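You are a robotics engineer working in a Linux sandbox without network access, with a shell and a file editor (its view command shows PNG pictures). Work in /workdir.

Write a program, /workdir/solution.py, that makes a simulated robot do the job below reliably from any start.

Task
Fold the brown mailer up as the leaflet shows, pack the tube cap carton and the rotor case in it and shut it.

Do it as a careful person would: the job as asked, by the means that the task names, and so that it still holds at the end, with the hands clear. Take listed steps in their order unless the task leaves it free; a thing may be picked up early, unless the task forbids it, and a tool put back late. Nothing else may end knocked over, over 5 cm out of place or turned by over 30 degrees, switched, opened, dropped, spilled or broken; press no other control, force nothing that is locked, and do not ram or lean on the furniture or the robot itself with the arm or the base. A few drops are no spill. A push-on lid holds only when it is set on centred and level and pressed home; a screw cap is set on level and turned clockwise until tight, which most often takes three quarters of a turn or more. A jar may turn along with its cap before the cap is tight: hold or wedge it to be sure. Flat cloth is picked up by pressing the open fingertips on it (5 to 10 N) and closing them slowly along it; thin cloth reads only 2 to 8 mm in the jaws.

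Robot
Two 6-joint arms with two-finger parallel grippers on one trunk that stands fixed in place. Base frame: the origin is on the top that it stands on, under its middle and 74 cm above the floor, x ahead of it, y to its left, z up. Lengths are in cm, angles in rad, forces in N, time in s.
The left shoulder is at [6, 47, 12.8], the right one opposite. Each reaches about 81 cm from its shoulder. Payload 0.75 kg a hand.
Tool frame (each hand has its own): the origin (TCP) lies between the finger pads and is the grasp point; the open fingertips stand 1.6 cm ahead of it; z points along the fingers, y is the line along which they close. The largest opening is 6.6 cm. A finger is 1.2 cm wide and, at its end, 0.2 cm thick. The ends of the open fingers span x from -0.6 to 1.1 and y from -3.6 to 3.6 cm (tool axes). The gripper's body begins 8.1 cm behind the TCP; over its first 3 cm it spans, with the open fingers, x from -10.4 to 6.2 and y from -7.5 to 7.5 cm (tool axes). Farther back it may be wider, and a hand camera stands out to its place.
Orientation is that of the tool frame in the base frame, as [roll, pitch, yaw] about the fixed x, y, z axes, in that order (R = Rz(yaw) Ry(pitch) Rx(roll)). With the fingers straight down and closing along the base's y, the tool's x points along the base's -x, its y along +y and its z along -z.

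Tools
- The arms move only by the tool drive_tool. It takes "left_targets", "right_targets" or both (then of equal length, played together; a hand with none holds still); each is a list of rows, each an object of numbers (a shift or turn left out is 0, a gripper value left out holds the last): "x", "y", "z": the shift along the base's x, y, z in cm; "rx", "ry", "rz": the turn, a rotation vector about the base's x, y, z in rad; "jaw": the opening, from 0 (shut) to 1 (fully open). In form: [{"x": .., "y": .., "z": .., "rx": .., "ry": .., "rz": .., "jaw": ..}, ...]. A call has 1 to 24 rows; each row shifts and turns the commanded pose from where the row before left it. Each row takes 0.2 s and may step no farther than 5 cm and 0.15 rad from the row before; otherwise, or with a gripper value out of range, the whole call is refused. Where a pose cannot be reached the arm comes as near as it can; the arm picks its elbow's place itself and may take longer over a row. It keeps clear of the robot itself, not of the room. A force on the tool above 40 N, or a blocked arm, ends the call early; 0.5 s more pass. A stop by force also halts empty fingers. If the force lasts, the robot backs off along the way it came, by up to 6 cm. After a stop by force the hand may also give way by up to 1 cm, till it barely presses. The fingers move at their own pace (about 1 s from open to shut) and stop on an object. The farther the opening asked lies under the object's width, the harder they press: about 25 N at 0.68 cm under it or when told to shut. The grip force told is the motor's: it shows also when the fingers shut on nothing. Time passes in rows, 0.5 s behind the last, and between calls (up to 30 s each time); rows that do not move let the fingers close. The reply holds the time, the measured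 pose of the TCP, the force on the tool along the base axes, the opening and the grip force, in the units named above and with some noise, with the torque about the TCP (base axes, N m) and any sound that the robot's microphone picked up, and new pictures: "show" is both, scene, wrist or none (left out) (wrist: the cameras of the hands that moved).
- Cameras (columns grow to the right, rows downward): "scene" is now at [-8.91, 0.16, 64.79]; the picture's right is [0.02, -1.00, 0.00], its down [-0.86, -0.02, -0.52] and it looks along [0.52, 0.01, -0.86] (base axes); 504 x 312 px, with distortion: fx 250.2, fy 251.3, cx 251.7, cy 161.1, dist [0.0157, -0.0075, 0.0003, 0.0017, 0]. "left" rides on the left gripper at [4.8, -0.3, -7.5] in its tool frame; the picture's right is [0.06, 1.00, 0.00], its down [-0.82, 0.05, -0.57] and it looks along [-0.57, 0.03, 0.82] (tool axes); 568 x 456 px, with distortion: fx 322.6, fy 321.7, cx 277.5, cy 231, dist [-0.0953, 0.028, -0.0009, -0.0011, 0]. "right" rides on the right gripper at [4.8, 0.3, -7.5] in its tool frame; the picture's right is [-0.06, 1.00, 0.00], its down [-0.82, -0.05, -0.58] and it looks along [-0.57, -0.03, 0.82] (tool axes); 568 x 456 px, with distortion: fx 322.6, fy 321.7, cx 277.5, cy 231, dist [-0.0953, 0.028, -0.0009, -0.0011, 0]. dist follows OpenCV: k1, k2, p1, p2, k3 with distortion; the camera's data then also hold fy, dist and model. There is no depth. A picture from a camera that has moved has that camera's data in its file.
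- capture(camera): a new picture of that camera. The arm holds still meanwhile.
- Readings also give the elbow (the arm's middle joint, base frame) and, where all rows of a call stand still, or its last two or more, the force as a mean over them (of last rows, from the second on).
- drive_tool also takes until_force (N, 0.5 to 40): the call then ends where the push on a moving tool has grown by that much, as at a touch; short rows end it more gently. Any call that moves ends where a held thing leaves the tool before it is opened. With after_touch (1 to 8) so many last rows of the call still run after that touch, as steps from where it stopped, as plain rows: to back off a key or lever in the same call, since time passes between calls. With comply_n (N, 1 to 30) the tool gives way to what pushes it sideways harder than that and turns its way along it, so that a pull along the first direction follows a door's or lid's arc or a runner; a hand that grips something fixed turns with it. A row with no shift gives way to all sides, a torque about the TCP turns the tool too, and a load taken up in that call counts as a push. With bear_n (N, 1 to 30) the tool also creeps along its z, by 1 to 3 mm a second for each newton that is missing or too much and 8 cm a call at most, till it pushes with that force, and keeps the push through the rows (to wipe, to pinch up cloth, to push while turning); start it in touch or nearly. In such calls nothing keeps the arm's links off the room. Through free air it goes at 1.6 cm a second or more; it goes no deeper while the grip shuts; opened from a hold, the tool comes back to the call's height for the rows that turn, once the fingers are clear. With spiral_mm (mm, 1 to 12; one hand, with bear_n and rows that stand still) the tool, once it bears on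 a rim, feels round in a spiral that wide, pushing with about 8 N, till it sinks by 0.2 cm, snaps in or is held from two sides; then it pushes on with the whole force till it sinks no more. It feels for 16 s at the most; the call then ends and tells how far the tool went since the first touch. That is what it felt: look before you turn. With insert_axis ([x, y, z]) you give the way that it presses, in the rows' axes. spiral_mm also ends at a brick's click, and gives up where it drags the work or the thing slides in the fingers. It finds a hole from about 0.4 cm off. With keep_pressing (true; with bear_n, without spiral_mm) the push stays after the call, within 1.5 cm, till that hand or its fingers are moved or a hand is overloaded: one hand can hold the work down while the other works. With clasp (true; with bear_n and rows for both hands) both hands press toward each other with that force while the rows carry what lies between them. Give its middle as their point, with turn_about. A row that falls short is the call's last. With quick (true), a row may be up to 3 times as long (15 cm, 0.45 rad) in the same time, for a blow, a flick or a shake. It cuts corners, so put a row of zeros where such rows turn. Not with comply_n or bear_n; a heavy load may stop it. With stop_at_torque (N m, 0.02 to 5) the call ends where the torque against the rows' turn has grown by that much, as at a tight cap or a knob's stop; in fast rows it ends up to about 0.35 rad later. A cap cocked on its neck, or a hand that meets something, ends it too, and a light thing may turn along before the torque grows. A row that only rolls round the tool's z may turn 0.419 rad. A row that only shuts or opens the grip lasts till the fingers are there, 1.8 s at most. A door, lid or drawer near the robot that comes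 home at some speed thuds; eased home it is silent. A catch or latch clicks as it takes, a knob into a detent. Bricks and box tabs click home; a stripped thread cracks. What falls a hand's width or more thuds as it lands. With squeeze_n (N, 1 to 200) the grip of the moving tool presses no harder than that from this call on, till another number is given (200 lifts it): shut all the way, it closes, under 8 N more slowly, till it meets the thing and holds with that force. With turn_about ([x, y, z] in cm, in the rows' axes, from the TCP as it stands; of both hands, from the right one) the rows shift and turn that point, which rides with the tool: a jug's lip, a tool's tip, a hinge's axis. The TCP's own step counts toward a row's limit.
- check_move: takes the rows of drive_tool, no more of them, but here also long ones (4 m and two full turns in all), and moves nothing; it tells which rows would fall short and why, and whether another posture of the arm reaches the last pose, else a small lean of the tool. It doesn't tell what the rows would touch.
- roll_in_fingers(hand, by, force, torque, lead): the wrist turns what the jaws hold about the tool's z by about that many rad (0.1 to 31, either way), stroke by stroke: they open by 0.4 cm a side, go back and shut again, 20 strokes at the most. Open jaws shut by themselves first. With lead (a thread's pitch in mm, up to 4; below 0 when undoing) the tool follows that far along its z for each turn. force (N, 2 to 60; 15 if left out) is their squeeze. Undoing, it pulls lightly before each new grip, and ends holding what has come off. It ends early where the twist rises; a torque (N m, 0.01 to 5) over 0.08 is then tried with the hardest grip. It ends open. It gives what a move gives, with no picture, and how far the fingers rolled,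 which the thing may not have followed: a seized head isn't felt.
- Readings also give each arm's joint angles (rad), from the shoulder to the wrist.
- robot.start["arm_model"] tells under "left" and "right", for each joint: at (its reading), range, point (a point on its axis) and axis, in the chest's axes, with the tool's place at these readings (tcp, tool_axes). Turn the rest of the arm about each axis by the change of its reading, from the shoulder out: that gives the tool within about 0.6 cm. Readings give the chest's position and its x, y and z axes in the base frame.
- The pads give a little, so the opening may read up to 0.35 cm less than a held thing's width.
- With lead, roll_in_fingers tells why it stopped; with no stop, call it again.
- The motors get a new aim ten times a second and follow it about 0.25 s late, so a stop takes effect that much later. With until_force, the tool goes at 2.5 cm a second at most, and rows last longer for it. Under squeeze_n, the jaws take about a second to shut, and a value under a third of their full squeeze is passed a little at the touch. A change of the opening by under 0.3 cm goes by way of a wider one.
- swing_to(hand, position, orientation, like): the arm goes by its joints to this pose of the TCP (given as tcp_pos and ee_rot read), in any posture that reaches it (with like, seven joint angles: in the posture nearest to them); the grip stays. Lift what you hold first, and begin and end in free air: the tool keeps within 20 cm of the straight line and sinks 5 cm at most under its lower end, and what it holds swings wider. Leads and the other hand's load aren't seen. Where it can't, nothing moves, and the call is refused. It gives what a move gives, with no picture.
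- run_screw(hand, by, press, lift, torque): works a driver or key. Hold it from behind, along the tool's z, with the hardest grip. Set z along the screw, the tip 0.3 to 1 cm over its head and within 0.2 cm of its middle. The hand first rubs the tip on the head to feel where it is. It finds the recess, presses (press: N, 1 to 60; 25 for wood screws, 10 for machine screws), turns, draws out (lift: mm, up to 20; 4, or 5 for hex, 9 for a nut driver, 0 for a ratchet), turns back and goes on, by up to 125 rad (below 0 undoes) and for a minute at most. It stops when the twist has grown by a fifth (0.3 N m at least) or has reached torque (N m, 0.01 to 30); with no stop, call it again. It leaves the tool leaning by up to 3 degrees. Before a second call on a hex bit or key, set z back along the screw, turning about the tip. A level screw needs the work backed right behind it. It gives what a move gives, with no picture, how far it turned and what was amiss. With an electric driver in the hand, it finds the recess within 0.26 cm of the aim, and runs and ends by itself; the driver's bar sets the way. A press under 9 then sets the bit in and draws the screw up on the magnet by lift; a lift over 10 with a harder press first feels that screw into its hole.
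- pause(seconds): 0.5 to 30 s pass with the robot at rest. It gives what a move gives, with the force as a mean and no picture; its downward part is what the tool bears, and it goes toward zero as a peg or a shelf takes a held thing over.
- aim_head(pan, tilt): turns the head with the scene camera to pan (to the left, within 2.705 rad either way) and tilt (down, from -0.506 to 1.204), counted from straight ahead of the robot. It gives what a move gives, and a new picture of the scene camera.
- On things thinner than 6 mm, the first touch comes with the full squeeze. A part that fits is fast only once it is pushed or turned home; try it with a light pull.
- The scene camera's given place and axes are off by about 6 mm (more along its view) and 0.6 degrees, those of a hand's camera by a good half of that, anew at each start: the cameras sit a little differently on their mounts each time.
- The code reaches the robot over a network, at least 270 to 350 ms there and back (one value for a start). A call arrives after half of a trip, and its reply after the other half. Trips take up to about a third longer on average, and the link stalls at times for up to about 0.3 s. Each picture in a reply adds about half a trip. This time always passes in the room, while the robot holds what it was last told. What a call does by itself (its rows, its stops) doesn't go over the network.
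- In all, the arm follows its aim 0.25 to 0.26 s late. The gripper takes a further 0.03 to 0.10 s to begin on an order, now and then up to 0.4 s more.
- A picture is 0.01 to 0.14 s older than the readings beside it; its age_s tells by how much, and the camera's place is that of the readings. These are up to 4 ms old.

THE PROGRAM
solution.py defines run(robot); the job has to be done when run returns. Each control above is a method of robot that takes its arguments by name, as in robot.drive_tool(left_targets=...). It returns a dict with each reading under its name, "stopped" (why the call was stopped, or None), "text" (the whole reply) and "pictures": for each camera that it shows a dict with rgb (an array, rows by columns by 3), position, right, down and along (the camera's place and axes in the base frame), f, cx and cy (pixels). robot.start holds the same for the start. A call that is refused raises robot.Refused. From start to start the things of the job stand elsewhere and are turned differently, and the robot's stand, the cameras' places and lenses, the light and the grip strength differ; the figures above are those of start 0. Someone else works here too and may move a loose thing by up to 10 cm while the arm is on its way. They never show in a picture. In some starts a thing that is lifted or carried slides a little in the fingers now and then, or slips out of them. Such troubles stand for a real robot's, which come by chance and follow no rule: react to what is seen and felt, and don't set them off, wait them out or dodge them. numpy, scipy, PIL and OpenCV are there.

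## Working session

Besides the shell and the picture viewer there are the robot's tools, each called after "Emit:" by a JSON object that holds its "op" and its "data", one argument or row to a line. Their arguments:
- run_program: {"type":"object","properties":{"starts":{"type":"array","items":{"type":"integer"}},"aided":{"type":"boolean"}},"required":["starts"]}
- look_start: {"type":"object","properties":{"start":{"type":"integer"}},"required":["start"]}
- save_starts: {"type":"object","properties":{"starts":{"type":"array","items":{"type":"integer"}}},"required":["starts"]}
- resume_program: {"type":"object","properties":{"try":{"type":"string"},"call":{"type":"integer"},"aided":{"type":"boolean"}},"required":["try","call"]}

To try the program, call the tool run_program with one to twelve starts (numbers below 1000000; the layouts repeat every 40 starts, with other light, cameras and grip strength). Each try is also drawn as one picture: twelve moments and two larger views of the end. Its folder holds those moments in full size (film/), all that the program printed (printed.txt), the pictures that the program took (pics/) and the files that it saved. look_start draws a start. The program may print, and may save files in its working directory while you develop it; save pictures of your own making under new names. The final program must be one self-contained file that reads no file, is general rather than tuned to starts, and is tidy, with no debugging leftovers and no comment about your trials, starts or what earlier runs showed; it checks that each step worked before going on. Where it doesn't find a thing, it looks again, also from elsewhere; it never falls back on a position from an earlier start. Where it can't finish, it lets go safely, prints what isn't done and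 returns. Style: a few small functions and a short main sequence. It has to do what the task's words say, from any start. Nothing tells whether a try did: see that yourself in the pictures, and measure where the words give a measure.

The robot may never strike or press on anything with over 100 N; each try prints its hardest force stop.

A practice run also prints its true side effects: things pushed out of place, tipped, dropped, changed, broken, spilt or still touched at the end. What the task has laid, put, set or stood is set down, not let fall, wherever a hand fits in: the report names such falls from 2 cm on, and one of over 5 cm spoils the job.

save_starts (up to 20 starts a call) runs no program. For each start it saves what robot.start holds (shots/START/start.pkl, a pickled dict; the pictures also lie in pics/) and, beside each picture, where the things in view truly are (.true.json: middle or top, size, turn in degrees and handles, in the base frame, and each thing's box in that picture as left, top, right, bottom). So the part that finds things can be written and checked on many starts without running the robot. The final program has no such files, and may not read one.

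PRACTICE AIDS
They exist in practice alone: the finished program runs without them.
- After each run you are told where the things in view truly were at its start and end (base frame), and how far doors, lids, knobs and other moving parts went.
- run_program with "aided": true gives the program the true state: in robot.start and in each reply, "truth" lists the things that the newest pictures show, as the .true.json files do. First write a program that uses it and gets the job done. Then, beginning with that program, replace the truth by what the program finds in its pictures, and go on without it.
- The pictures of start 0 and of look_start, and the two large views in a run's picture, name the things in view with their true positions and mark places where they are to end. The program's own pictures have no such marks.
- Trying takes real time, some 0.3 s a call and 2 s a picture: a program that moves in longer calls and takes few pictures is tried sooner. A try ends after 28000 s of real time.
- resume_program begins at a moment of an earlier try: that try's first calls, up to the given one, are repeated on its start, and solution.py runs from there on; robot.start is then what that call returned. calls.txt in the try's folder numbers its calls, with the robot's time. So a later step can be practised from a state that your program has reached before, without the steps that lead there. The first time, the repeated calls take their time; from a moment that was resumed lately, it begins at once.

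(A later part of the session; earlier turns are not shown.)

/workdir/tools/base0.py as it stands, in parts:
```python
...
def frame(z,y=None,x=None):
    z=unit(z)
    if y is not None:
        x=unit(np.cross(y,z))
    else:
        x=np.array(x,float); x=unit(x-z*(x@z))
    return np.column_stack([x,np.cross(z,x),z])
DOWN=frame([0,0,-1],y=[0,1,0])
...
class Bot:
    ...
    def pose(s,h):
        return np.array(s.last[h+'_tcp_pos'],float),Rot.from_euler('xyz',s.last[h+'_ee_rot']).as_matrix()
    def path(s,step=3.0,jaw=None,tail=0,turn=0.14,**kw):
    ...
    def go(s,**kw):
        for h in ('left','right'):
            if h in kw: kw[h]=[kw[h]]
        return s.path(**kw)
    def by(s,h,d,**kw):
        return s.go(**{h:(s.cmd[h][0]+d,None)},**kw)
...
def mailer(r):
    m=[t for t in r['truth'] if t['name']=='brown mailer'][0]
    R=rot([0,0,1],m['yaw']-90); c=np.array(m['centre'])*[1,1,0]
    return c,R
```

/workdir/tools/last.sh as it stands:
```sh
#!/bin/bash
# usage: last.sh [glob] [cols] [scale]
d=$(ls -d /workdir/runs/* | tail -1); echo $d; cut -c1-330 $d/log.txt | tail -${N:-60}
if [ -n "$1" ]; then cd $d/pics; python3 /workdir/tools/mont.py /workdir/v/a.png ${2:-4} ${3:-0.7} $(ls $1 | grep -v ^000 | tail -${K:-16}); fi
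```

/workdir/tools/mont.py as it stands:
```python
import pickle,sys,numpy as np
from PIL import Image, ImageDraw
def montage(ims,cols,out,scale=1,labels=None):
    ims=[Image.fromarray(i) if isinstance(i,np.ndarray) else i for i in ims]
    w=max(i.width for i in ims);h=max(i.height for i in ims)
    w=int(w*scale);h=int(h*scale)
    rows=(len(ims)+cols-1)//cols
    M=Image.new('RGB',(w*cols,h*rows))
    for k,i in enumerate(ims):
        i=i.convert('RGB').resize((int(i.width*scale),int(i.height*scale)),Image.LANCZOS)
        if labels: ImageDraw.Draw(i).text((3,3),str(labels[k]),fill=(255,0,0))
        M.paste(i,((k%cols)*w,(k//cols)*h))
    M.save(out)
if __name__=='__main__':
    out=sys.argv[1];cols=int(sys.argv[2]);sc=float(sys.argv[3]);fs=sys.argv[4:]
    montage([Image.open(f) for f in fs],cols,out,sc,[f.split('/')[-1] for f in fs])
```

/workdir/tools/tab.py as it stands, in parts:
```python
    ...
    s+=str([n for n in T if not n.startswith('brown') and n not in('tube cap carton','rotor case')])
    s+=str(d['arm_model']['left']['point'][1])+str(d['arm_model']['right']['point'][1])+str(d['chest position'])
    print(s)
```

View /workdir/v/a.png

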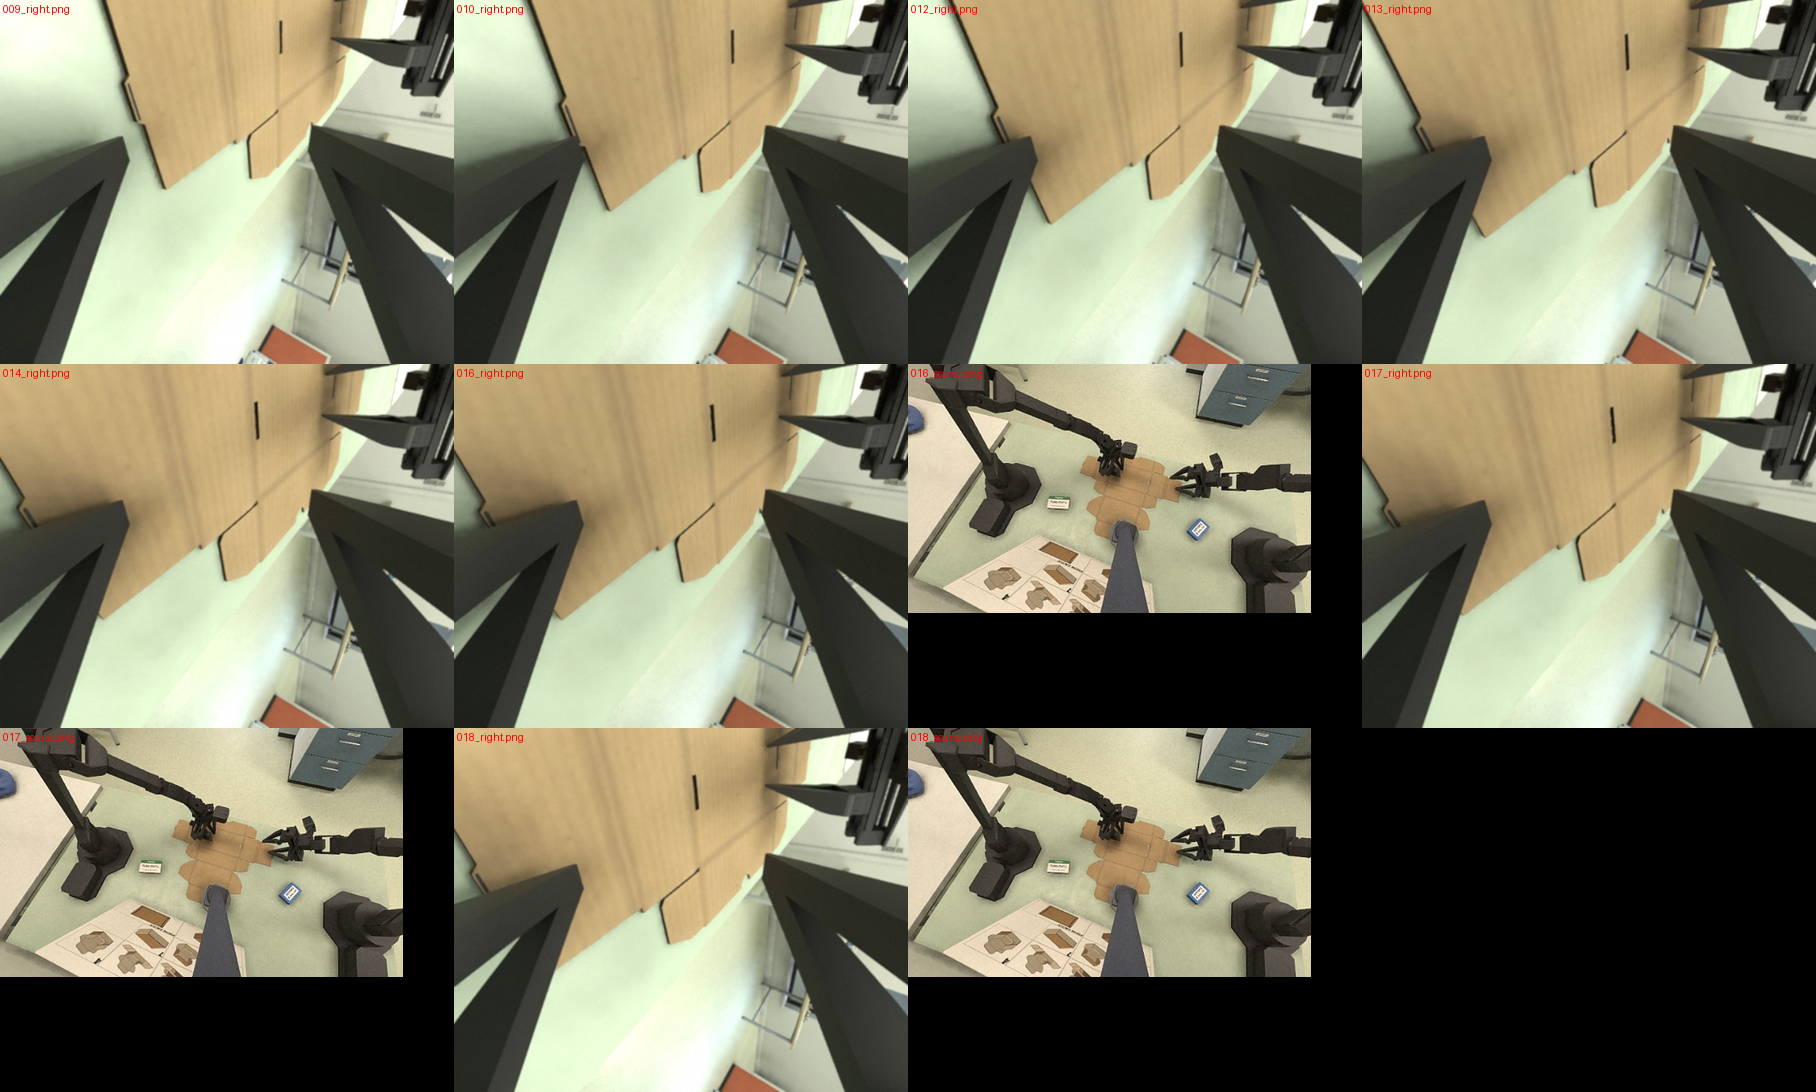

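```bash
cd /workdir; cat tools/base0.py - > solution.py <<'E'
def run(robot):
    b=Bot(robot)
    c,M=mailer(robot.start)
    W=lambda p:c+M@np.array(p,float)
    # left holds the base
    Rl=M@frame([0,-0.5,-1],y=[1,0,0])
    b.go(right=([28,-22,20],DOWN))
    b.go(left=(W([0,4,12]),Rl),jaw=0.5)
    b.go(left=(W([0,4,3.5]),Rl))
    b.go(left=(W([0,4,0.5]),Rl),step=0.4)
    # right: chisel under the side flap
    a=np.radians(40)
    Rr=M@frame([0,np.cos(a),-np.sin(a)],y=[0,np.sin(a),np.cos(a)])
    tip=np.array([0.25,-3.4,1.6])
    T=lambda p,R=Rr:(W(p)-R@tip,R)
    b.go(right=T([-2.5,-23,8]))
    b.go(right=T([-2.5,-23,1.5]))
    for z in (-0.5,-1,-1.5,-2):
        b.go(right=T([-2.5,-23,z]),step=0.4)
    for v in (-21.5,-20.5,-20,-19.5,-19):
        b.go(right=T([-2.5,v,-1.7]),step=0.3,show='wrist')
    for z in (-0.7,0,0.5,1,1.5):
        b.go(right=T([-2.5,-19,z]),step=0.3,show='wrist')
E
```

```text
(no output)
```

Emit:
{"op": "run_program", "data": {
  "starts": [28],
  "aided": true
}}

```text
start 28: the program ran to its end; ended at 37 s after 20 calls; force stops 5, the hardest at 47 N; side effects: none; picture: runs/007_start28/film.png
truly, at the start (base frame, cm): brown mailer middle [23.5, 3.9, 0.2], turned 88.0 degrees; tube cap carton middle [4.7, 26.7, 0.9], turned -76.0 degrees; brown mailer inside top [23.1, 3.9, 0.3], turned 88.0 degrees; rotor case middle [9.9, -25.0, 0.9], turned -32.0 degrees; brown mailer left front ear middle [31.1, -6.6, 0.2], turned to -0.0 degrees (shut 90.0, open 0.0); brown mailer left outer wall middle [23.1, -7.4, 0.2], turned to -0.0 degrees (shut 90.0, open 0.0); brown mailer left wall top middle [23.0, -10.7, 0.2], turned to -0.0 degrees (shut 90.0, open 0.0); brown mailer left inner wall middle [22.9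, -13.9, 0.2], turned to -0.0 degrees (shut 90.0, open 0.0); brown mailer front wall middle [31.5, 3.6, 0.2], turned to 0.0 degrees (shut 90.0, open 0.0); brown mailer left back ear middle [15.2, -6.1, 0.2], turned to 0.0 degrees (shut 90.0, open 0.0); brown mailer right front ear middle [31.7, 13.9, 0.2], turned to -0.0 degrees (shut 90.0, open 0.0); brown mailer back wall middle [15.3, 4.1, 0.2], turned to -0.0 degrees (shut 90.0, open 0.0); brown mailer right wall top middle [23.9, 18.4, 0.2], turned to -0.0 degrees (shut 90.0, open 0.0); brown mailer right outer wall middle [23.8, 15.2, 0.2], turned to -0.0 degrees (shut 90.0, open 0.0); brown mailer right inner wall middle [24.0, 21.6, 0.2], turned to -0.0 degrees (shut 90.0, open 0.0); brown mailer left lid wing middle [7.1, -5.0, 0.2], turned to 0.0 degrees (shut 90.0, open 0.0)
truly, at the end (base frame, cm): brown mailer middle [23.3, 5.3, 0.2], turned 88.0 degrees; tube cap carton middle [4.7, 26.7, 0.9], turned -76.0 degrees; brown mailer inside top [22.9, 5.3, 0.3], turned 88.0 degrees; rotor case middle [9.9, -25.0, 0.9], turned -32.0 degrees; brown mailer left inner wall middle [22.7, -12.5, 0.2], turned to -0.0 degrees (shut 90.0, open 0.0); brown mailer left wall top middle [22.8, -9.3, 0.2], turned to -0.0 degrees (shut 90.0, open 0.0); brown mailer front wall middle [31.4, 5.0, 0.2], turned to 0.1 degrees (shut 90.0, open 0.0); brown mailer right outer wall middle [23.7, 16.6, 0.2], turned to 0.0 degrees (shut 90.0, open 0.0); brown mailer back wall middle [15.2, 5.6, 0.2], turned to -0.0 degrees (shut 90.0, open 0.0); brown mailer left outer wall middle [22.9, -6.0, 0.2], turned to 0.0 degrees (shut 90.0, open 0.0); brown mailer right front ear middle [31.6, 15.3, 0.2], turned to 0.0 degrees (shut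 90.0, open 0.0); brown mailer right back ear middle [15.7, 15.8, 0.2], turned to 0.0 degrees (shut 90.0, open 0.0); brown mailer right wall top middle [23.9, 19.9, 0.2], turned to -0.0 degrees (shut 90.0, open 0.0); brown mailer left back ear middle [15.0, -4.6, 0.2], turned to 0.1 degrees (shut 90.0, open 0.0); brown mailer left front ear middle [30.9, -5.2, 0.2], turned to 0.0 degrees (shut 90.0, open 0.0); brown mailer right inner wall middle [24.0, 23.1, 0.2], turned to -0.0 degrees (shut 90.0, open 0.0)
truly, parts that move: brown mailer left front ear turns from 90 (shut) to 0 (open) degrees: -0 at the start, -0 to -0 on the way, 0 at the end; brown mailer left outer wall turns from 90 (shut) to 0 (open) degrees: -0 at the start, -0 to 0.2 on the way, 0 at the end; brown mailer left wall top turns from 90 (shut) to 0 (open) degrees: -0 at the start, -0 to -0 on the way, -0 at the end; brown mailer left inner wall turns from 90 (shut) to 0 (open) degrees: -0 at the start, -0 to -0 on the way, -0 at the end; brown mailer front wall turns from 90 (shut) to 0 (open) degrees: 0 at the start, 0 to 0.1 on the way, 0.1 at the end; brown mailer left back ear turns from 90 (shut) to 0 (open) degrees: 0 at the start, 0 to 0.1 on the way, 0.1 at the end; brown mailer right front ear turns from 90 (shut) to 0 (open) degrees: -0 at the start, -0 to -0 on the way, 0 at the end; brown mailer back wall turns from 90 (shut) to 0 (open) degrees: -0 at the start, -0 to -0 on the way, -0 at the end
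```

```bash
cd /workdir; tools/last.sh '*.png' 4 0.7
```

```text
/workdir/runs/007_start28
2 r to [ 28. -22.  20.] err [0.11 0.16 0.07] [0. 0. 0.] F [4.3, 4.0, 1.6] w 6.6 
5 l to [23.64  7.9  12.  ] err [0.05 0.19 0.39] [ 0.  1. -0.] F [0.2, -0.9, 1.6] w 3.3 
6 l to [23.64  7.9   3.5 ] err [-0.04  0.14  0.64] [-0.  1. -0.] F [-0.2, -0.8, 2.5] w 3.3 
9 l to [23.64  7.9   0.5 ] err [ 0.15 -0.3   1.65] [-2.  0. -0.] F [-1.7, 5.5, 18.5] w 3.25 
11 r to [ 20.48 -18.05  11.63] err [0.02 0.1  0.7 ] [ 0. -1.  0.] F [0.5, -0.1, 2.8] w 6.6 
12 r to [ 20.48 -18.05   5.13] err [0.11 0.01 0.74] [ 1. -1. -0.] F [1.3, 0.5, 2.7] w 6.6 
14 r to [ 20.48 -18.05   3.13] err [0.16 0.01 0.73] [ 1. -0. -1.] F [1.3, 0.5, 2.6] w 6.6 
16 r to [ 20.48 -18.05   2.63] err [ 0.18 -0.    0.74] [ 1. -0. -1.] F [0.9, -0.1, 2.4] w 6.6 
17 r to [ 20.48 -18.05   2.13] err [ 0.13 -0.03  0.81] [ 1. -0. -1.] F [-0.1, -3.4, 7.6] w 6.58 
18 r to [ 20.48 -18.05   1.63] err [ 0.13 -0.08  1.27] [ 1.  0. -1.] F [-9.0, -20.6, 27.6] w 6.47 
20 r to [ 20.53 -16.55   1.93] err [ 0.11 -1.56  1.  ] [ 2.  0. -2.] F [-0.4, -3.1, 5.1] w 6.55 stops so far: 1, the hardest at 47 N | stopped in row 3 (right hand): the force on the tool passed its limit at 47 N (the readings are from after the stop); the commanded pose is now the measured one
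  TRUTH#1 base [23.7, 3.3, 0.2] yaw 88.0 tilt 0  
22 r to [ 20.57 -15.55   1.93] err [ 0.23 -2.32  1.03] [ 2.  1. -3.] F [0.5, 2.3, -0.1] w 6.55 stops so far: 2, the hardest at 47 N | stopped in row 6 (right hand): the force on the tool passed its limit at 40 N (the readings are from after the stop); the commanded pose is now the measured one
  TRUTH#2 base [23.7, 3.3, 0.2] yaw 88.0 tilt 0  
23 r to [ 20.59 -15.05   1.93] err [ 0.37 -2.5   1.01] [ 2.  1. -3.] F [0.2, 1.6, -0.8] w 6.58 stops so far: 3, the hardest at 47 N | stopped in row 5 (right hand): the force on the tool passed its limit at 42 N (the readings are from after the stop); the commanded pose is now the measured one
  TRUTH#3 base [23.7, 3.3, 0.2] yaw 88.0 tilt 0  
26 r to [ 20.6  -14.55   1.93] err [ 0.61 -2.68  0.99] [ 2.  1. -4.] F [-0.5, -1.7, 3.9] w 6.55 stops so far: 4, the hardest at 47 N | stopped in row 6 (right hand): the force on the tool passed its limit at 46 N (the readings are from after the stop); the commanded pose is now the measured one
  TRUTH#4 base [23.7, 3.3, 0.2] yaw 88.0 tilt 0  
28 r to [ 20.62 -14.05   1.93] err [ 0.89 -2.48  1.03] [ 2.  1. -4.] F [1.9, 3.7, -0.4] w 6.58 stops so far: 5, the hardest at 47 N | stopped in row 6 (right hand): the force on the tool passed its limit at 46 N (the readings are from after the stop); the commanded pose is now the measured one
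  TRUTH#5 base [23.7, 3.6, 0.2] yaw 88.0 tilt 0  
30 r to [ 20.62 -14.05   2.93] err [ 0.13 -0.91 -0.  ] [ 0.  0. -1.] F [-4.8, -14.7, 12.7] w 6.55 stops so far: 5, the hardest at 47 N
  TRUTH#6 base [23.4, 5.1, 0.2] yaw 88.0 tilt 0  
32 r to [ 20.62 -14.05   3.63] err [-0.24 -0.61 -0.64] [-1.  0. -0.] F [0.8, 1.0, -4.5] w 6.6 stops so far: 5, the hardest at 47 N
  TRUTH#7 base [23.3, 5.3, 0.2] yaw 88.0 tilt 0  
33 r to [ 20.62 -14.05   4.13] err [-0.3  -0.66 -0.66] [-1.  0. -0.] F [1.4, -0.3, -4.1] w 6.6 stops so far: 5, the hardest at 47 N
  TRUTH#8 base [23.3, 5.3, 0.2] yaw 88.0 tilt 0  
35 r to [ 20.62 -14.05   4.63] err [-0.3  -0.63 -0.72] [-1.  0. -0.] F [1.3, -0.2, -3.7] w 6.6 stops so far: 5, the hardest at 47 N
  TRUTH#9 base [23.3, 5.3, 0.2] yaw 88.0 tilt 0  
36 r to [ 20.62 -14.05   5.13] err [-0.3  -0.62 -0.74] [-1.  0. -0.] F [0.5, 0.6, -3.6] w 6.6 stops so far: 5, the hardest at 47 N
  TRUTH#10 base [23.3, 5.3, 0.2] yaw 88.0 tilt 0  
```

View /workdir/v/a.png

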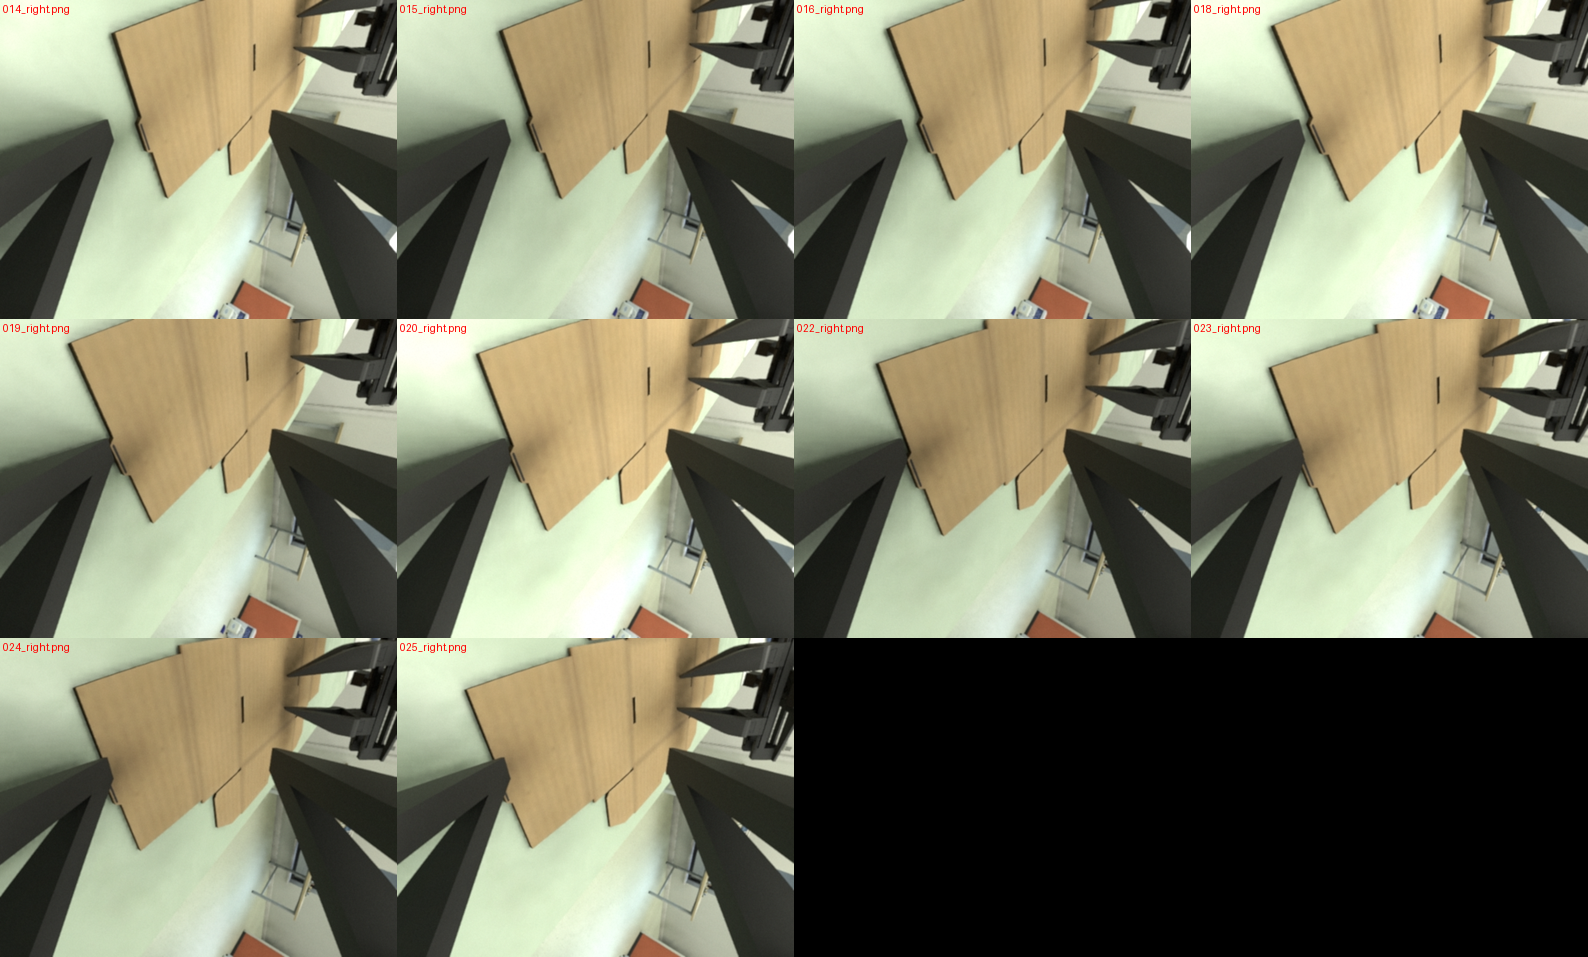

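```bash
cd /workdir; cat >> tools/base0.py <<'E'
def touch(b,h,step=0.25,lim=12):
    """go down in small steps until the measured z stops following"""
    z=b.pose(h)[0][2]
    for i in range(lim):
        b.by(h,[0,0,-step])
        z1=b.pose(h)[0][2]
        if i>0 and z-z1<0.4*step and b.last[h+'_contact_force'][2]>4: return
        z=z1
E
cat tools/base0.py - > solution.py <<'E'
def run(robot):
    b=Bot(robot)
    c,M=mailer(robot.start)
    W=lambda p:c+M@np.array(p,float)
    Rl=M@frame([0,-0.8,-1],y=[1,0,0])
    b.go(right=([28,-22,20],DOWN))
    b.go(left=(W([0,6,12]),Rl),jaw=0.9)
    b.go(left=(W([0,6,3.5]),Rl))
    touch(b,'left',0.4)
    a=np.radians(60)
    Rr=M@frame([-np.cos(a),0,-np.sin(a)],y=[-np.sin(a),0,np.cos(a)])
    tip=np.array([0.25,-3.4,1.6])
    T=lambda p,R=Rr:(W(p)-R@tip,R)
    b.go(right=T([12.5,-6,10]))
    b.go(right=T([12.5,-6,0.5]))
    touch(b,'right')
    z=(b.cmd['right'][0]+Rr@tip)[2]+0.3
    for u in (11.5,10.5,9.5,8.5):
        b.go(right=T([u,-6,z]),step=0.3,show='wrist')
    for dz in (0.7,1.3,2,2.7):
        b.go(right=T([8.5,-6,z+dz]),step=0.3,show='wrist')
E
```

```text
(no output)
```

Emit:
{"op": "run_program", "data": {
  "starts": [1],
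  "aided": true
}}

```text
start 1: the program ran to its end; ended at 34 s after 21 calls; force stops 0; side effects: mailer is still touched; picture: runs/008_start1/film.png
truly, at the start (base frame, cm): brown mailer middle [18.4, 4.6, 0.2], turned 88.0 degrees; tube cap carton middle [19.8, 34.9, 0.9], turned -60.0 degrees; brown mailer inside top [18.0, 4.6, 0.3], turned 88.0 degrees; rotor case middle [26.2, -25.6, 0.9], turned -13.0 degrees; brown mailer left front ear middle [26.0, -5.9, 0.2], turned to -0.0 degrees (shut 90.0, open 0.0); brown mailer front wall middle [26.5, 4.3, 0.2], turned to 0.0 degrees (shut 90.0, open 0.0); brown mailer right front ear middle [26.7, 14.6, 0.2], turned to -0.0 degrees (shut 90.0, open 0.0); brown mailer left outer wall middle [18.0, -6.7, 0.2], turned to -0.0 degrees (shut 90.0, open 0.0); brown mailer left wall top middle [17.9, -10.0, 0.2], turned to -0.0 degrees (shut 90.0, open 0.0); brown mailer left inner wall middle [17.8, -13.1, 0.2], turned to -0.0 degrees (shut 90.0, open 0.0); brown mailer right inner wall middle [19.1, 22.4, 0.2], turned to -0.0 degrees (shut 90.0, open 0.0); brown mailer right wall top middle [18.9, 19.2, 0.2], turned to -0.0 degrees (shut 90.0, open 0.0); brown mailer right outer wall middle [18.8, 15.9, 0.2], turned to -0.0 degrees (shut 90.0, open 0.0); brown mailer left back ear middle [10.1, -5.3, 0.2], turned to 0.0 degrees (shut 90.0, open 0.0); brown mailer right back ear middle [10.8, 15.1, 0.2], turned to 0.0 degrees (shut 90.0, open 0.0); brown mailer back wall middle [10.3, 4.9, 0.2], turned to -0.0 degrees (shut 90.0, open 0.0)
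truly, at the end (base frame, cm): brown mailer middle [17.5, 3.9, 0.2], turned 82.0 degrees; tube cap carton middle [19.8, 34.9, 0.9], turned -60.0 degrees; brown mailer inside top [17.1, 3.9, 0.3], turned 82.0 degrees; rotor case middle [26.2, -25.6, 0.9], turned -13.0 degrees; brown mailer right outer wall middle [19.2, 15.1, 0.2], turned to 0.1 degrees (shut 90.0, open 0.0); brown mailer front wall middle [25.5, 2.7, 0.2], turned to -0.0 degrees (shut 90.0, open 0.0); brown mailer left front ear middle [23.9, -7.4, 0.2], turned to 0.0 degrees (shut 90.0, open 0.0); brown mailer right back ear middle [11.1, 15.2, 0.2], turned to 0.1 degrees (shut 90.0, open 0.0); brown mailer right wall top middle [19.6, 18.3, 0.2], turned to -0.0 degrees (shut 90.0, open 0.0); brown mailer back wall middle [9.5, 5.1, 0.2], turned to 0.0 degrees (shut 90.0, open 0.0); brown mailer right front ear middle [26.9, 12.9, 0.2], turned to 0.0 degrees (shut 90.0, open 0.0); brown mailer left outer wall middle [15.9, -7.3, 0.2], turned to 0.0 degrees (shut 90.0, open 0.0); brown mailer right inner wall middle [20.1, 21.5, 0.2], turned to -0.0 degrees (shut 90.0, open 0.0); brown mailer left wall top middle [15.4, -10.5, 0.2], turned to -0.0 degrees (shut 90.0, open 0.0); brown mailer right lid wing middle [3.0, 15.5, 0.2], turned to 0.0 degrees (shut 90.0, open 0.0); brown mailer left inner wall middle [14.9, -13.7, 0.2], turned to -0.0 degrees (shut 90.0, open 0.0)
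truly, parts that move: brown mailer left front ear turns from 90 (shut) to 0 (open) degrees: -0 at the start, -0 to -0 on the way, 0 at the end; brown mailer front wall turns from 90 (shut) to 0 (open) degrees: 0 at the start, 0 to 0 on the way, -0 at the end; brown mailer right front ear turns from 90 (shut) to 0 (open) degrees: -0 at the start, -0 to -0 on the way, 0 at the end; brown mailer left outer wall turns from 90 (shut) to 0 (open) degrees: -0 at the start, -0 to 0.1 on the way, 0 at the end; brown mailer left wall top turns from 90 (shut) to 0 (open) degrees: -0 at the start, -0 to -0 on the way, -0 at the end; brown mailer left inner wall turns from 90 (shut) to 0 (open) degrees: -0 at the start, -0 to -0 on the way, -0 at the end; brown mailer right inner wall turns from 90 (shut) to 0 (open) degrees: -0 at the start, -0 to -0 on the way, -0 at the end; brown mailer right wall top turns from 90 (shut) to 0 (open) degrees: -0 at the start, -0 to -0 on the way, -0 at the end
```

```bash
cd /workdir; tools/last.sh '*.png' 4 0.7
```

```text
/workdir/runs/008_start1
2 r to [ 28. -22.  20.] err [-0.11  0.12  0.16] [-0.  0. -0.] F [2.7, 3.8, 1.5] w 6.6 
6 l to [18.61 10.6  12.  ] err [-0.09  0.08  0.45] [-0.  1. -0.] F [0.6, -0.8, 2.6] w 5.9 
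7 l to [18.61 10.6   3.5 ] err [0.07 0.08 0.42] [-1.  0. -1.] F [0.3, -0.4, 2.1] w 5.9 
8 l to [18.61 10.6   3.1 ] err [0.07 0.05 0.42] [-1.  1. -1.] F [-0.2, 0.3, 2.4] w 5.9 
9 l to [18.61 10.6   2.7 ] err [0.07 0.14 0.51] [-1.  1. -1.] F [1.0, 0.2, 2.3] w 5.9 
10 l to [18.61 10.6   2.3 ] err [0.09 0.07 0.53] [-1.  1. -1.] F [0.1, -0.9, 2.7] w 5.9 
11 l to [18.61 10.6   1.9 ] err [0.11 0.02 0.69] [-1.  1. -0.] F [1.0, 0.5, 3.7] w 5.9 
12 l to [18.61 10.6   1.5 ] err [ 0.19 -0.13  1.01] [-1.  1.  0.] F [-1.0, 4.4, 11.6] w 5.9 
16 r to [28.55 -1.51 13.09] err [ 0.   -0.17  0.19] [-1.  1. -1.] F [-5.4, -8.6, -2.0] w 6.6 
17 r to [28.55 -1.51  3.59] err [-0.1  -0.05  0.78] [-0.  1. -1.] F [0.8, 1.3, 2.5] w 6.6 
18 r to [28.55 -1.51  3.34] err [-0.1  -0.04  0.64] [-0.  1. -1.] F [0.4, 0.9, 2.5] w 6.6 
19 r to [28.55 -1.51  3.09] err [-0.11 -0.03  0.51] [-0.  1. -1.] F [0.4, 1.0, 1.7] w 6.6 
20 r to [28.55 -1.51  2.84] err [-0.09 -0.06  0.67] [-0.  2. -1.] F [-0.6, -0.6, 5.2] w 6.58 
22 r to [27.55 -1.47  3.14] err [ 0.76 -0.21  0.38] [ 1.  1. -1.] F [10.0, 11.4, 5.4] w 6.6 
  TRUTH#1 base [18.4, 4.4, 0.2] yaw 88.0 tilt 0  
24 r to [26.55 -1.44  3.14] err [ 1.48 -0.47  0.36] [ 1.  1. -2.] F [10.0, 10.3, 6.7] w 6.6 
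  TRUTH#2 base [18.4, 4.4, 0.2] yaw 88.0 tilt 0  
26 r to [25.55 -1.4   3.14] err [ 2.14 -0.65  0.33] [ 1.  1. -2.] F [11.7, 9.1, 7.4] w 6.6 
  TRUTH#3 base [18.4, 4.4, 0.2] yaw 88.0 tilt 0  
28 r to [24.55 -1.37  3.14] err [ 1.51 -0.65  0.36] [-0.  1. -2.] F [8.3, 5.0, 6.6] w 6.6 
  TRUTH#4 base [17.9, 4.1, 0.2] yaw 84.0 tilt 0  
29 r to [24.55 -1.37  3.84] err [ 1.1  -0.66 -0.29] [-1.  1. -2.] F [3.5, -0.5, -1.1] w 6.6 
  TRUTH#5 base [17.6, 3.9, 0.2] yaw 82.0 tilt 0  
31 r to [24.55 -1.37  4.44] err [ 0.99 -0.84 -0.81] [-1.  2. -2.] F [1.4, -2.8, -2.0] w 6.6 
  TRUTH#6 base [17.5, 3.9, 0.2] yaw 82.0 tilt 0  
32 r to [24.55 -1.37  5.14] err [-0.12 -0.3  -0.94] [-1.  2. -0.] F [-1.6, -1.7, -2.9] w 6.6 
  TRUTH#7 base [17.5, 3.9, 0.2] yaw 82.0 tilt 0  
34 r to [24.55 -1.37  5.84] err [-0.14 -0.31 -1.26] [-1.  2. -0.] F [3.4, 4.9, -2.5] w 6.6 
  TRUTH#8 base [17.5, 3.9, 0.2] yaw 82.0 tilt 0  
```

View /workdir/v/a.png

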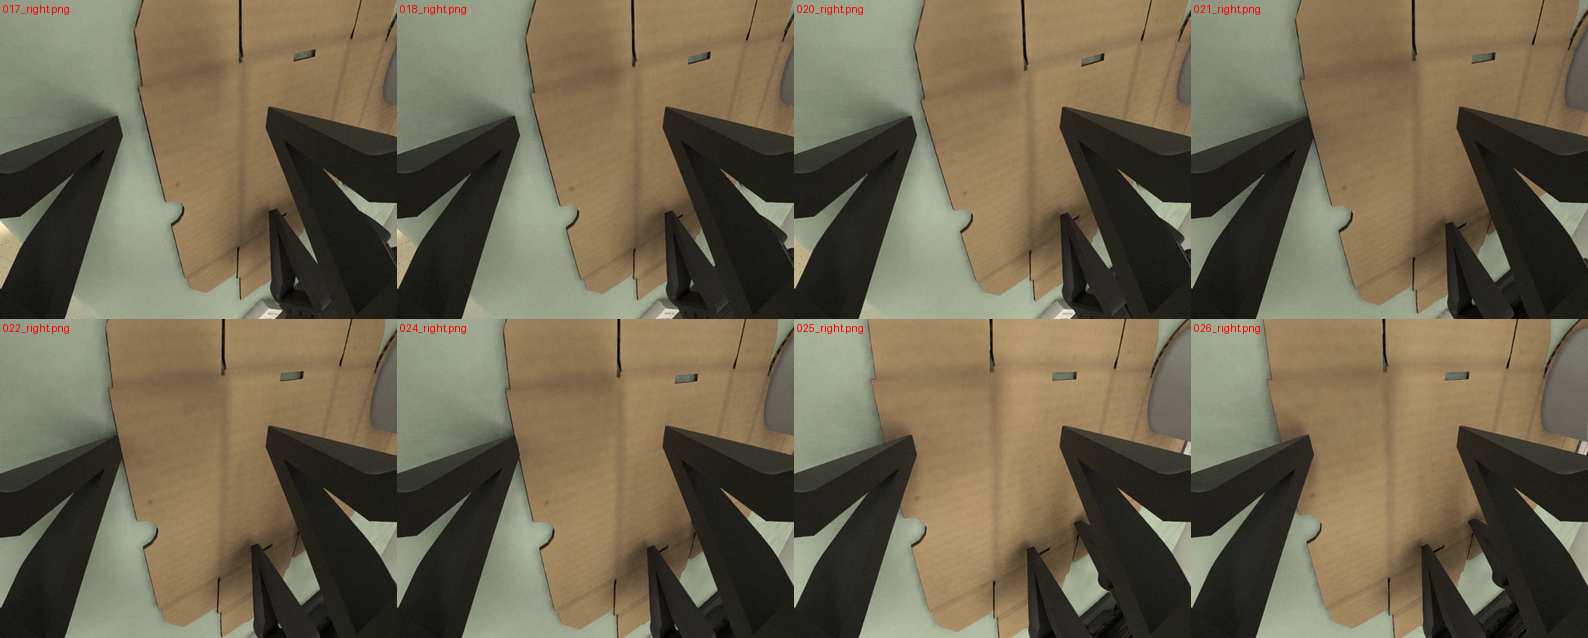

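```bash
cd /workdir; cat > tools/vis0.py <<'E'
import numpy as np, cv2, pickle
from scipy.spatial.transform import Rotation as Rot
from scipy.optimize import least_squares
np.set_printoptions(precision=2,suppress=True,linewidth=200)
def Rz(d): return Rot.from_euler('z',d,degrees=True).as_matrix()
def camof(p):
    return np.array(p['position'],float),Rot.from_matrix(np.column_stack([p['right'],p['down'],p['along']])).as_matrix()
def proj(p,C,R,X):
    Y=(np.asarray(X,float)-C)@R
    x,y=Y[...,0]/Y[...,2],Y[...,1]/Y[...,2]
    k1,k2,p1,p2,k3=p['dist']; r2=x*x+y*y; g=1+k1*r2+k2*r2*r2
    return np.stack([p['f']*(x*g+2*p1*x*y+p2*(r2+2*x*x))+p['cx'],p['fy']*(y*g+p1*(r2+2*y*y)+2*p2*x*y)+p['cy']],-1)
def rectify(p,C,R,u0,u1,v0,v1,s,z=0.3):
    # rows: u decreasing downward ; cols: v decreasing rightward
    U,V=np.meshgrid(np.arange(u1,u0,-1/s),np.arange(v1,v0,-1/s),indexing='ij')
    q=proj(p,C,R,np.stack([U,V,U*0+z],-1)).astype(np.float32)
    return cv2.remap(p['rgb'],q[...,0],q[...,1],cv2.INTER_CUBIC)
def grid(im,u1,v1,s):
    im=im.copy()
    for u in range(int(u1),-40,-1):
        r=int(round((u1-u)*s))
        if r<im.shape[0]:
            cv2.putText(im,str(u),(0,r+4),0,0.4,(0,0,255),1)
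            for v in range(int(v1),-40,-1):
                c=int(round((v1-v)*s))
                if c<im.shape[1]:
                    cv2.circle(im,(c,r),1,(0,0,255),-1)
                    if u==int(u1): cv2.putText(im,str(v),(c-8,12),0,0.4,(0,0,255),1)
    return im
E
python3 - <<'E'
import sys;sys.path.insert(0,'/workdir/tools')
from vis0 import *
from PIL import Image
ims=[]
for k in (1,2,3):
    p=pickle.load(open(f'/workdir/runs/005_start28/snap0{k}_right.pkl','rb'))['pictures']['right']
    C,R=camof(p);M=Rz(-2);C=M.T@(C-[23.5,3.9,0]);R=M.T@R
    ims.append(grid(rectify(p,C,R,-28,13,-23,23,14),13,23,14))
Image.fromarray(np.hstack(ims)).save('/workdir/v/a.png')
E
```

```text
(no output)
```

View /workdir/v/a.png

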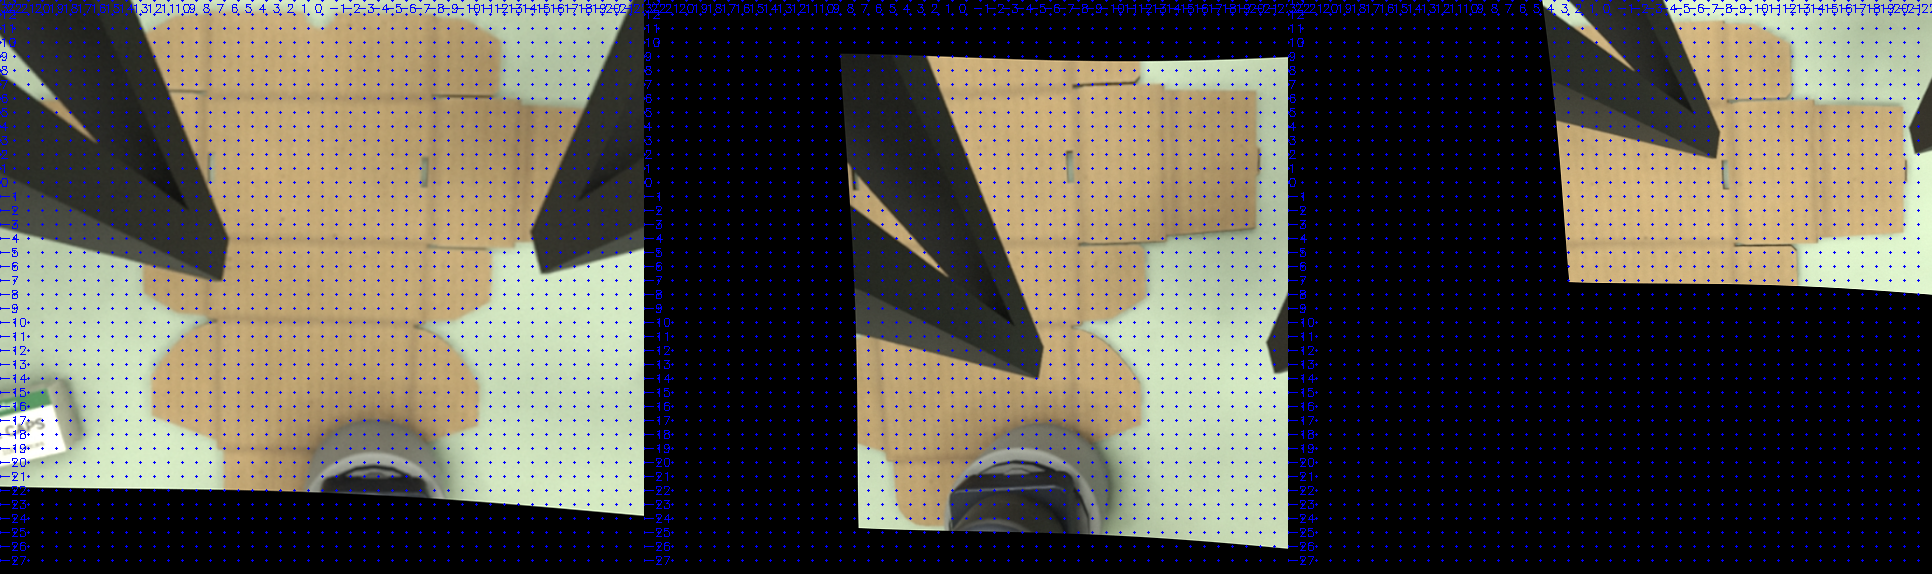

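```bash
cd /workdir; cat > tools/outline.py <<'E'
import sys;sys.path.insert(0,'/workdir/tools')
from vis0 import *
from PIL import Image
from scipy.ndimage import map_coordinates, gaussian_filter1d
CRE=[((5.16,-7),(5.16,7)),((-5.16,-7),(-5.16,7)),((-11.02,-6),(-11.02,6)),((-20.98,-6),(-20.98,6))]
for s in (1,-1):
    CRE+=[((-4.5,8.33*s),(-1.5,8.33*s)),((4.5,8.33*s),(1.5,8.33*s)),((6,8*s),(10.3,8*s)),((-6,8*s),(-10.3,8*s)),((-12,7.2*s),(-19.5,7.2*s)),((-4,14.57*s),(4,14.57*s))]
def fit(p,C,R):
    g=p['rgb'].astype(float); red=g[...,0]; brown=(g[...,0]-g[...,1])/(g[...,0]+g[...,1]+1)>0.04
    for rng in (1.5,0.8,0.5,0.5):
        P=[];N=[];Q=[]
        for a,b in CRE:
            a=np.array(a+(0.3,));b=np.array(b+(0.3,));L=np.linalg.norm(b-a);t=(b-a)/L;n=np.array([-t[1],t[0],0])
            for s in np.arange(0.5,L-0.4,1.0):
                d=np.arange(-rng-.4,rng+.4,0.02)
                X=a+t*s+d[:,None,None]*n+np.linspace(-.5,.5,7)[None,:,None]*t
                q=proj(p,C,R,X)
                if q.min()<2 or q[...,0].max()>565 or q[...,1].max()>453: continue
                if map_coordinates(brown*1.,[q[...,1],q[...,0]],order=1).min()<.9: continue
                v=map_coordinates(red,[q[...,1],q[...,0]],order=1).mean(1)
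                v=gaussian_filter1d(v,(22 if abs(a[1])>14 else 8),mode='nearest')-gaussian_filter1d(v,40,mode='nearest')
                k=np.argmin(v[20:-20])+20
                P.append(a+t*s);N.append(n);Q.append(q[k,3])
        P,N,Q=map(np.array,(P,N,Q))
        n2=proj(p,C,R,P+np.cross(N,[0,0,1])*.1)-proj(p,C,R,P);n2=n2[:,::-1]*[1,-1];n2/=np.linalg.norm(n2,axis=1)[:,None]
        f=lambda x:np.r_[((proj(p,C+x[:3],Rot.from_rotvec(x[3:]).as_matrix()@R,P)-Q)*n2).sum(1),x[:3]*.3,x[3:]*5]
        s=least_squares(f,np.zeros(6),loss='cauchy',f_scale=0.7);x=s.x
        C=C+x[:3];R=Rot.from_rotvec(x[3:]).as_matrix()@R
    print(len(P),np.median(abs(s.fun)))
    return C,R
if __name__=='__main__':
  out=[]
  for f,c,yaw,win in [('005_start28/snap03_right',[23.5,3.9,0],-2,(-7,12,-22,-2)),('005_start28/snap02_right',[23.5,3.9,0],-2,(-23,-4,-22,-2)),('004_start23/snap04_right',[14.8,-7.1,0],-176,(-28,-9,-3,14)),('004_start23/snap05_right',[14.8,-7.1,0],-176,(4,12.5,-3,14))]:
    p=pickle.load(open(f'/workdir/runs/{f}.pkl','rb'))['pictures']['right']
    C,R=camof(p);M=Rz(yaw);C=M.T@(C-c);R=M.T@R
    C1,R1=fit(p,C,R);print(C1-C,np.degrees(Rot.from_matrix(R1@R.T).as_rotvec()))
    out.append(grid(rectify(p,C1,R1,*win,40),win[1],win[3],40))
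  from mont import montage
  montage(out,2,'/workdir/v/a.png')
E
python3 tools/outline.py
```

```text
31 0.3015193835972645
[ 1.18  0.17 -0.46] [ 0.83  5.74 -0.9 ]
47 0.35412304041425274
[ 0.62 -0.68  0.01] [ 2.01  3.98 -1.18]
99 0.6063824967970824
[ 0.05 -3.43 -0.66] [ 3.43  1.88 -1.92]
62 0.30267583271761256
[-0.9   0.11 -0.23] [ 3.67 -0.6  -0.71]
```

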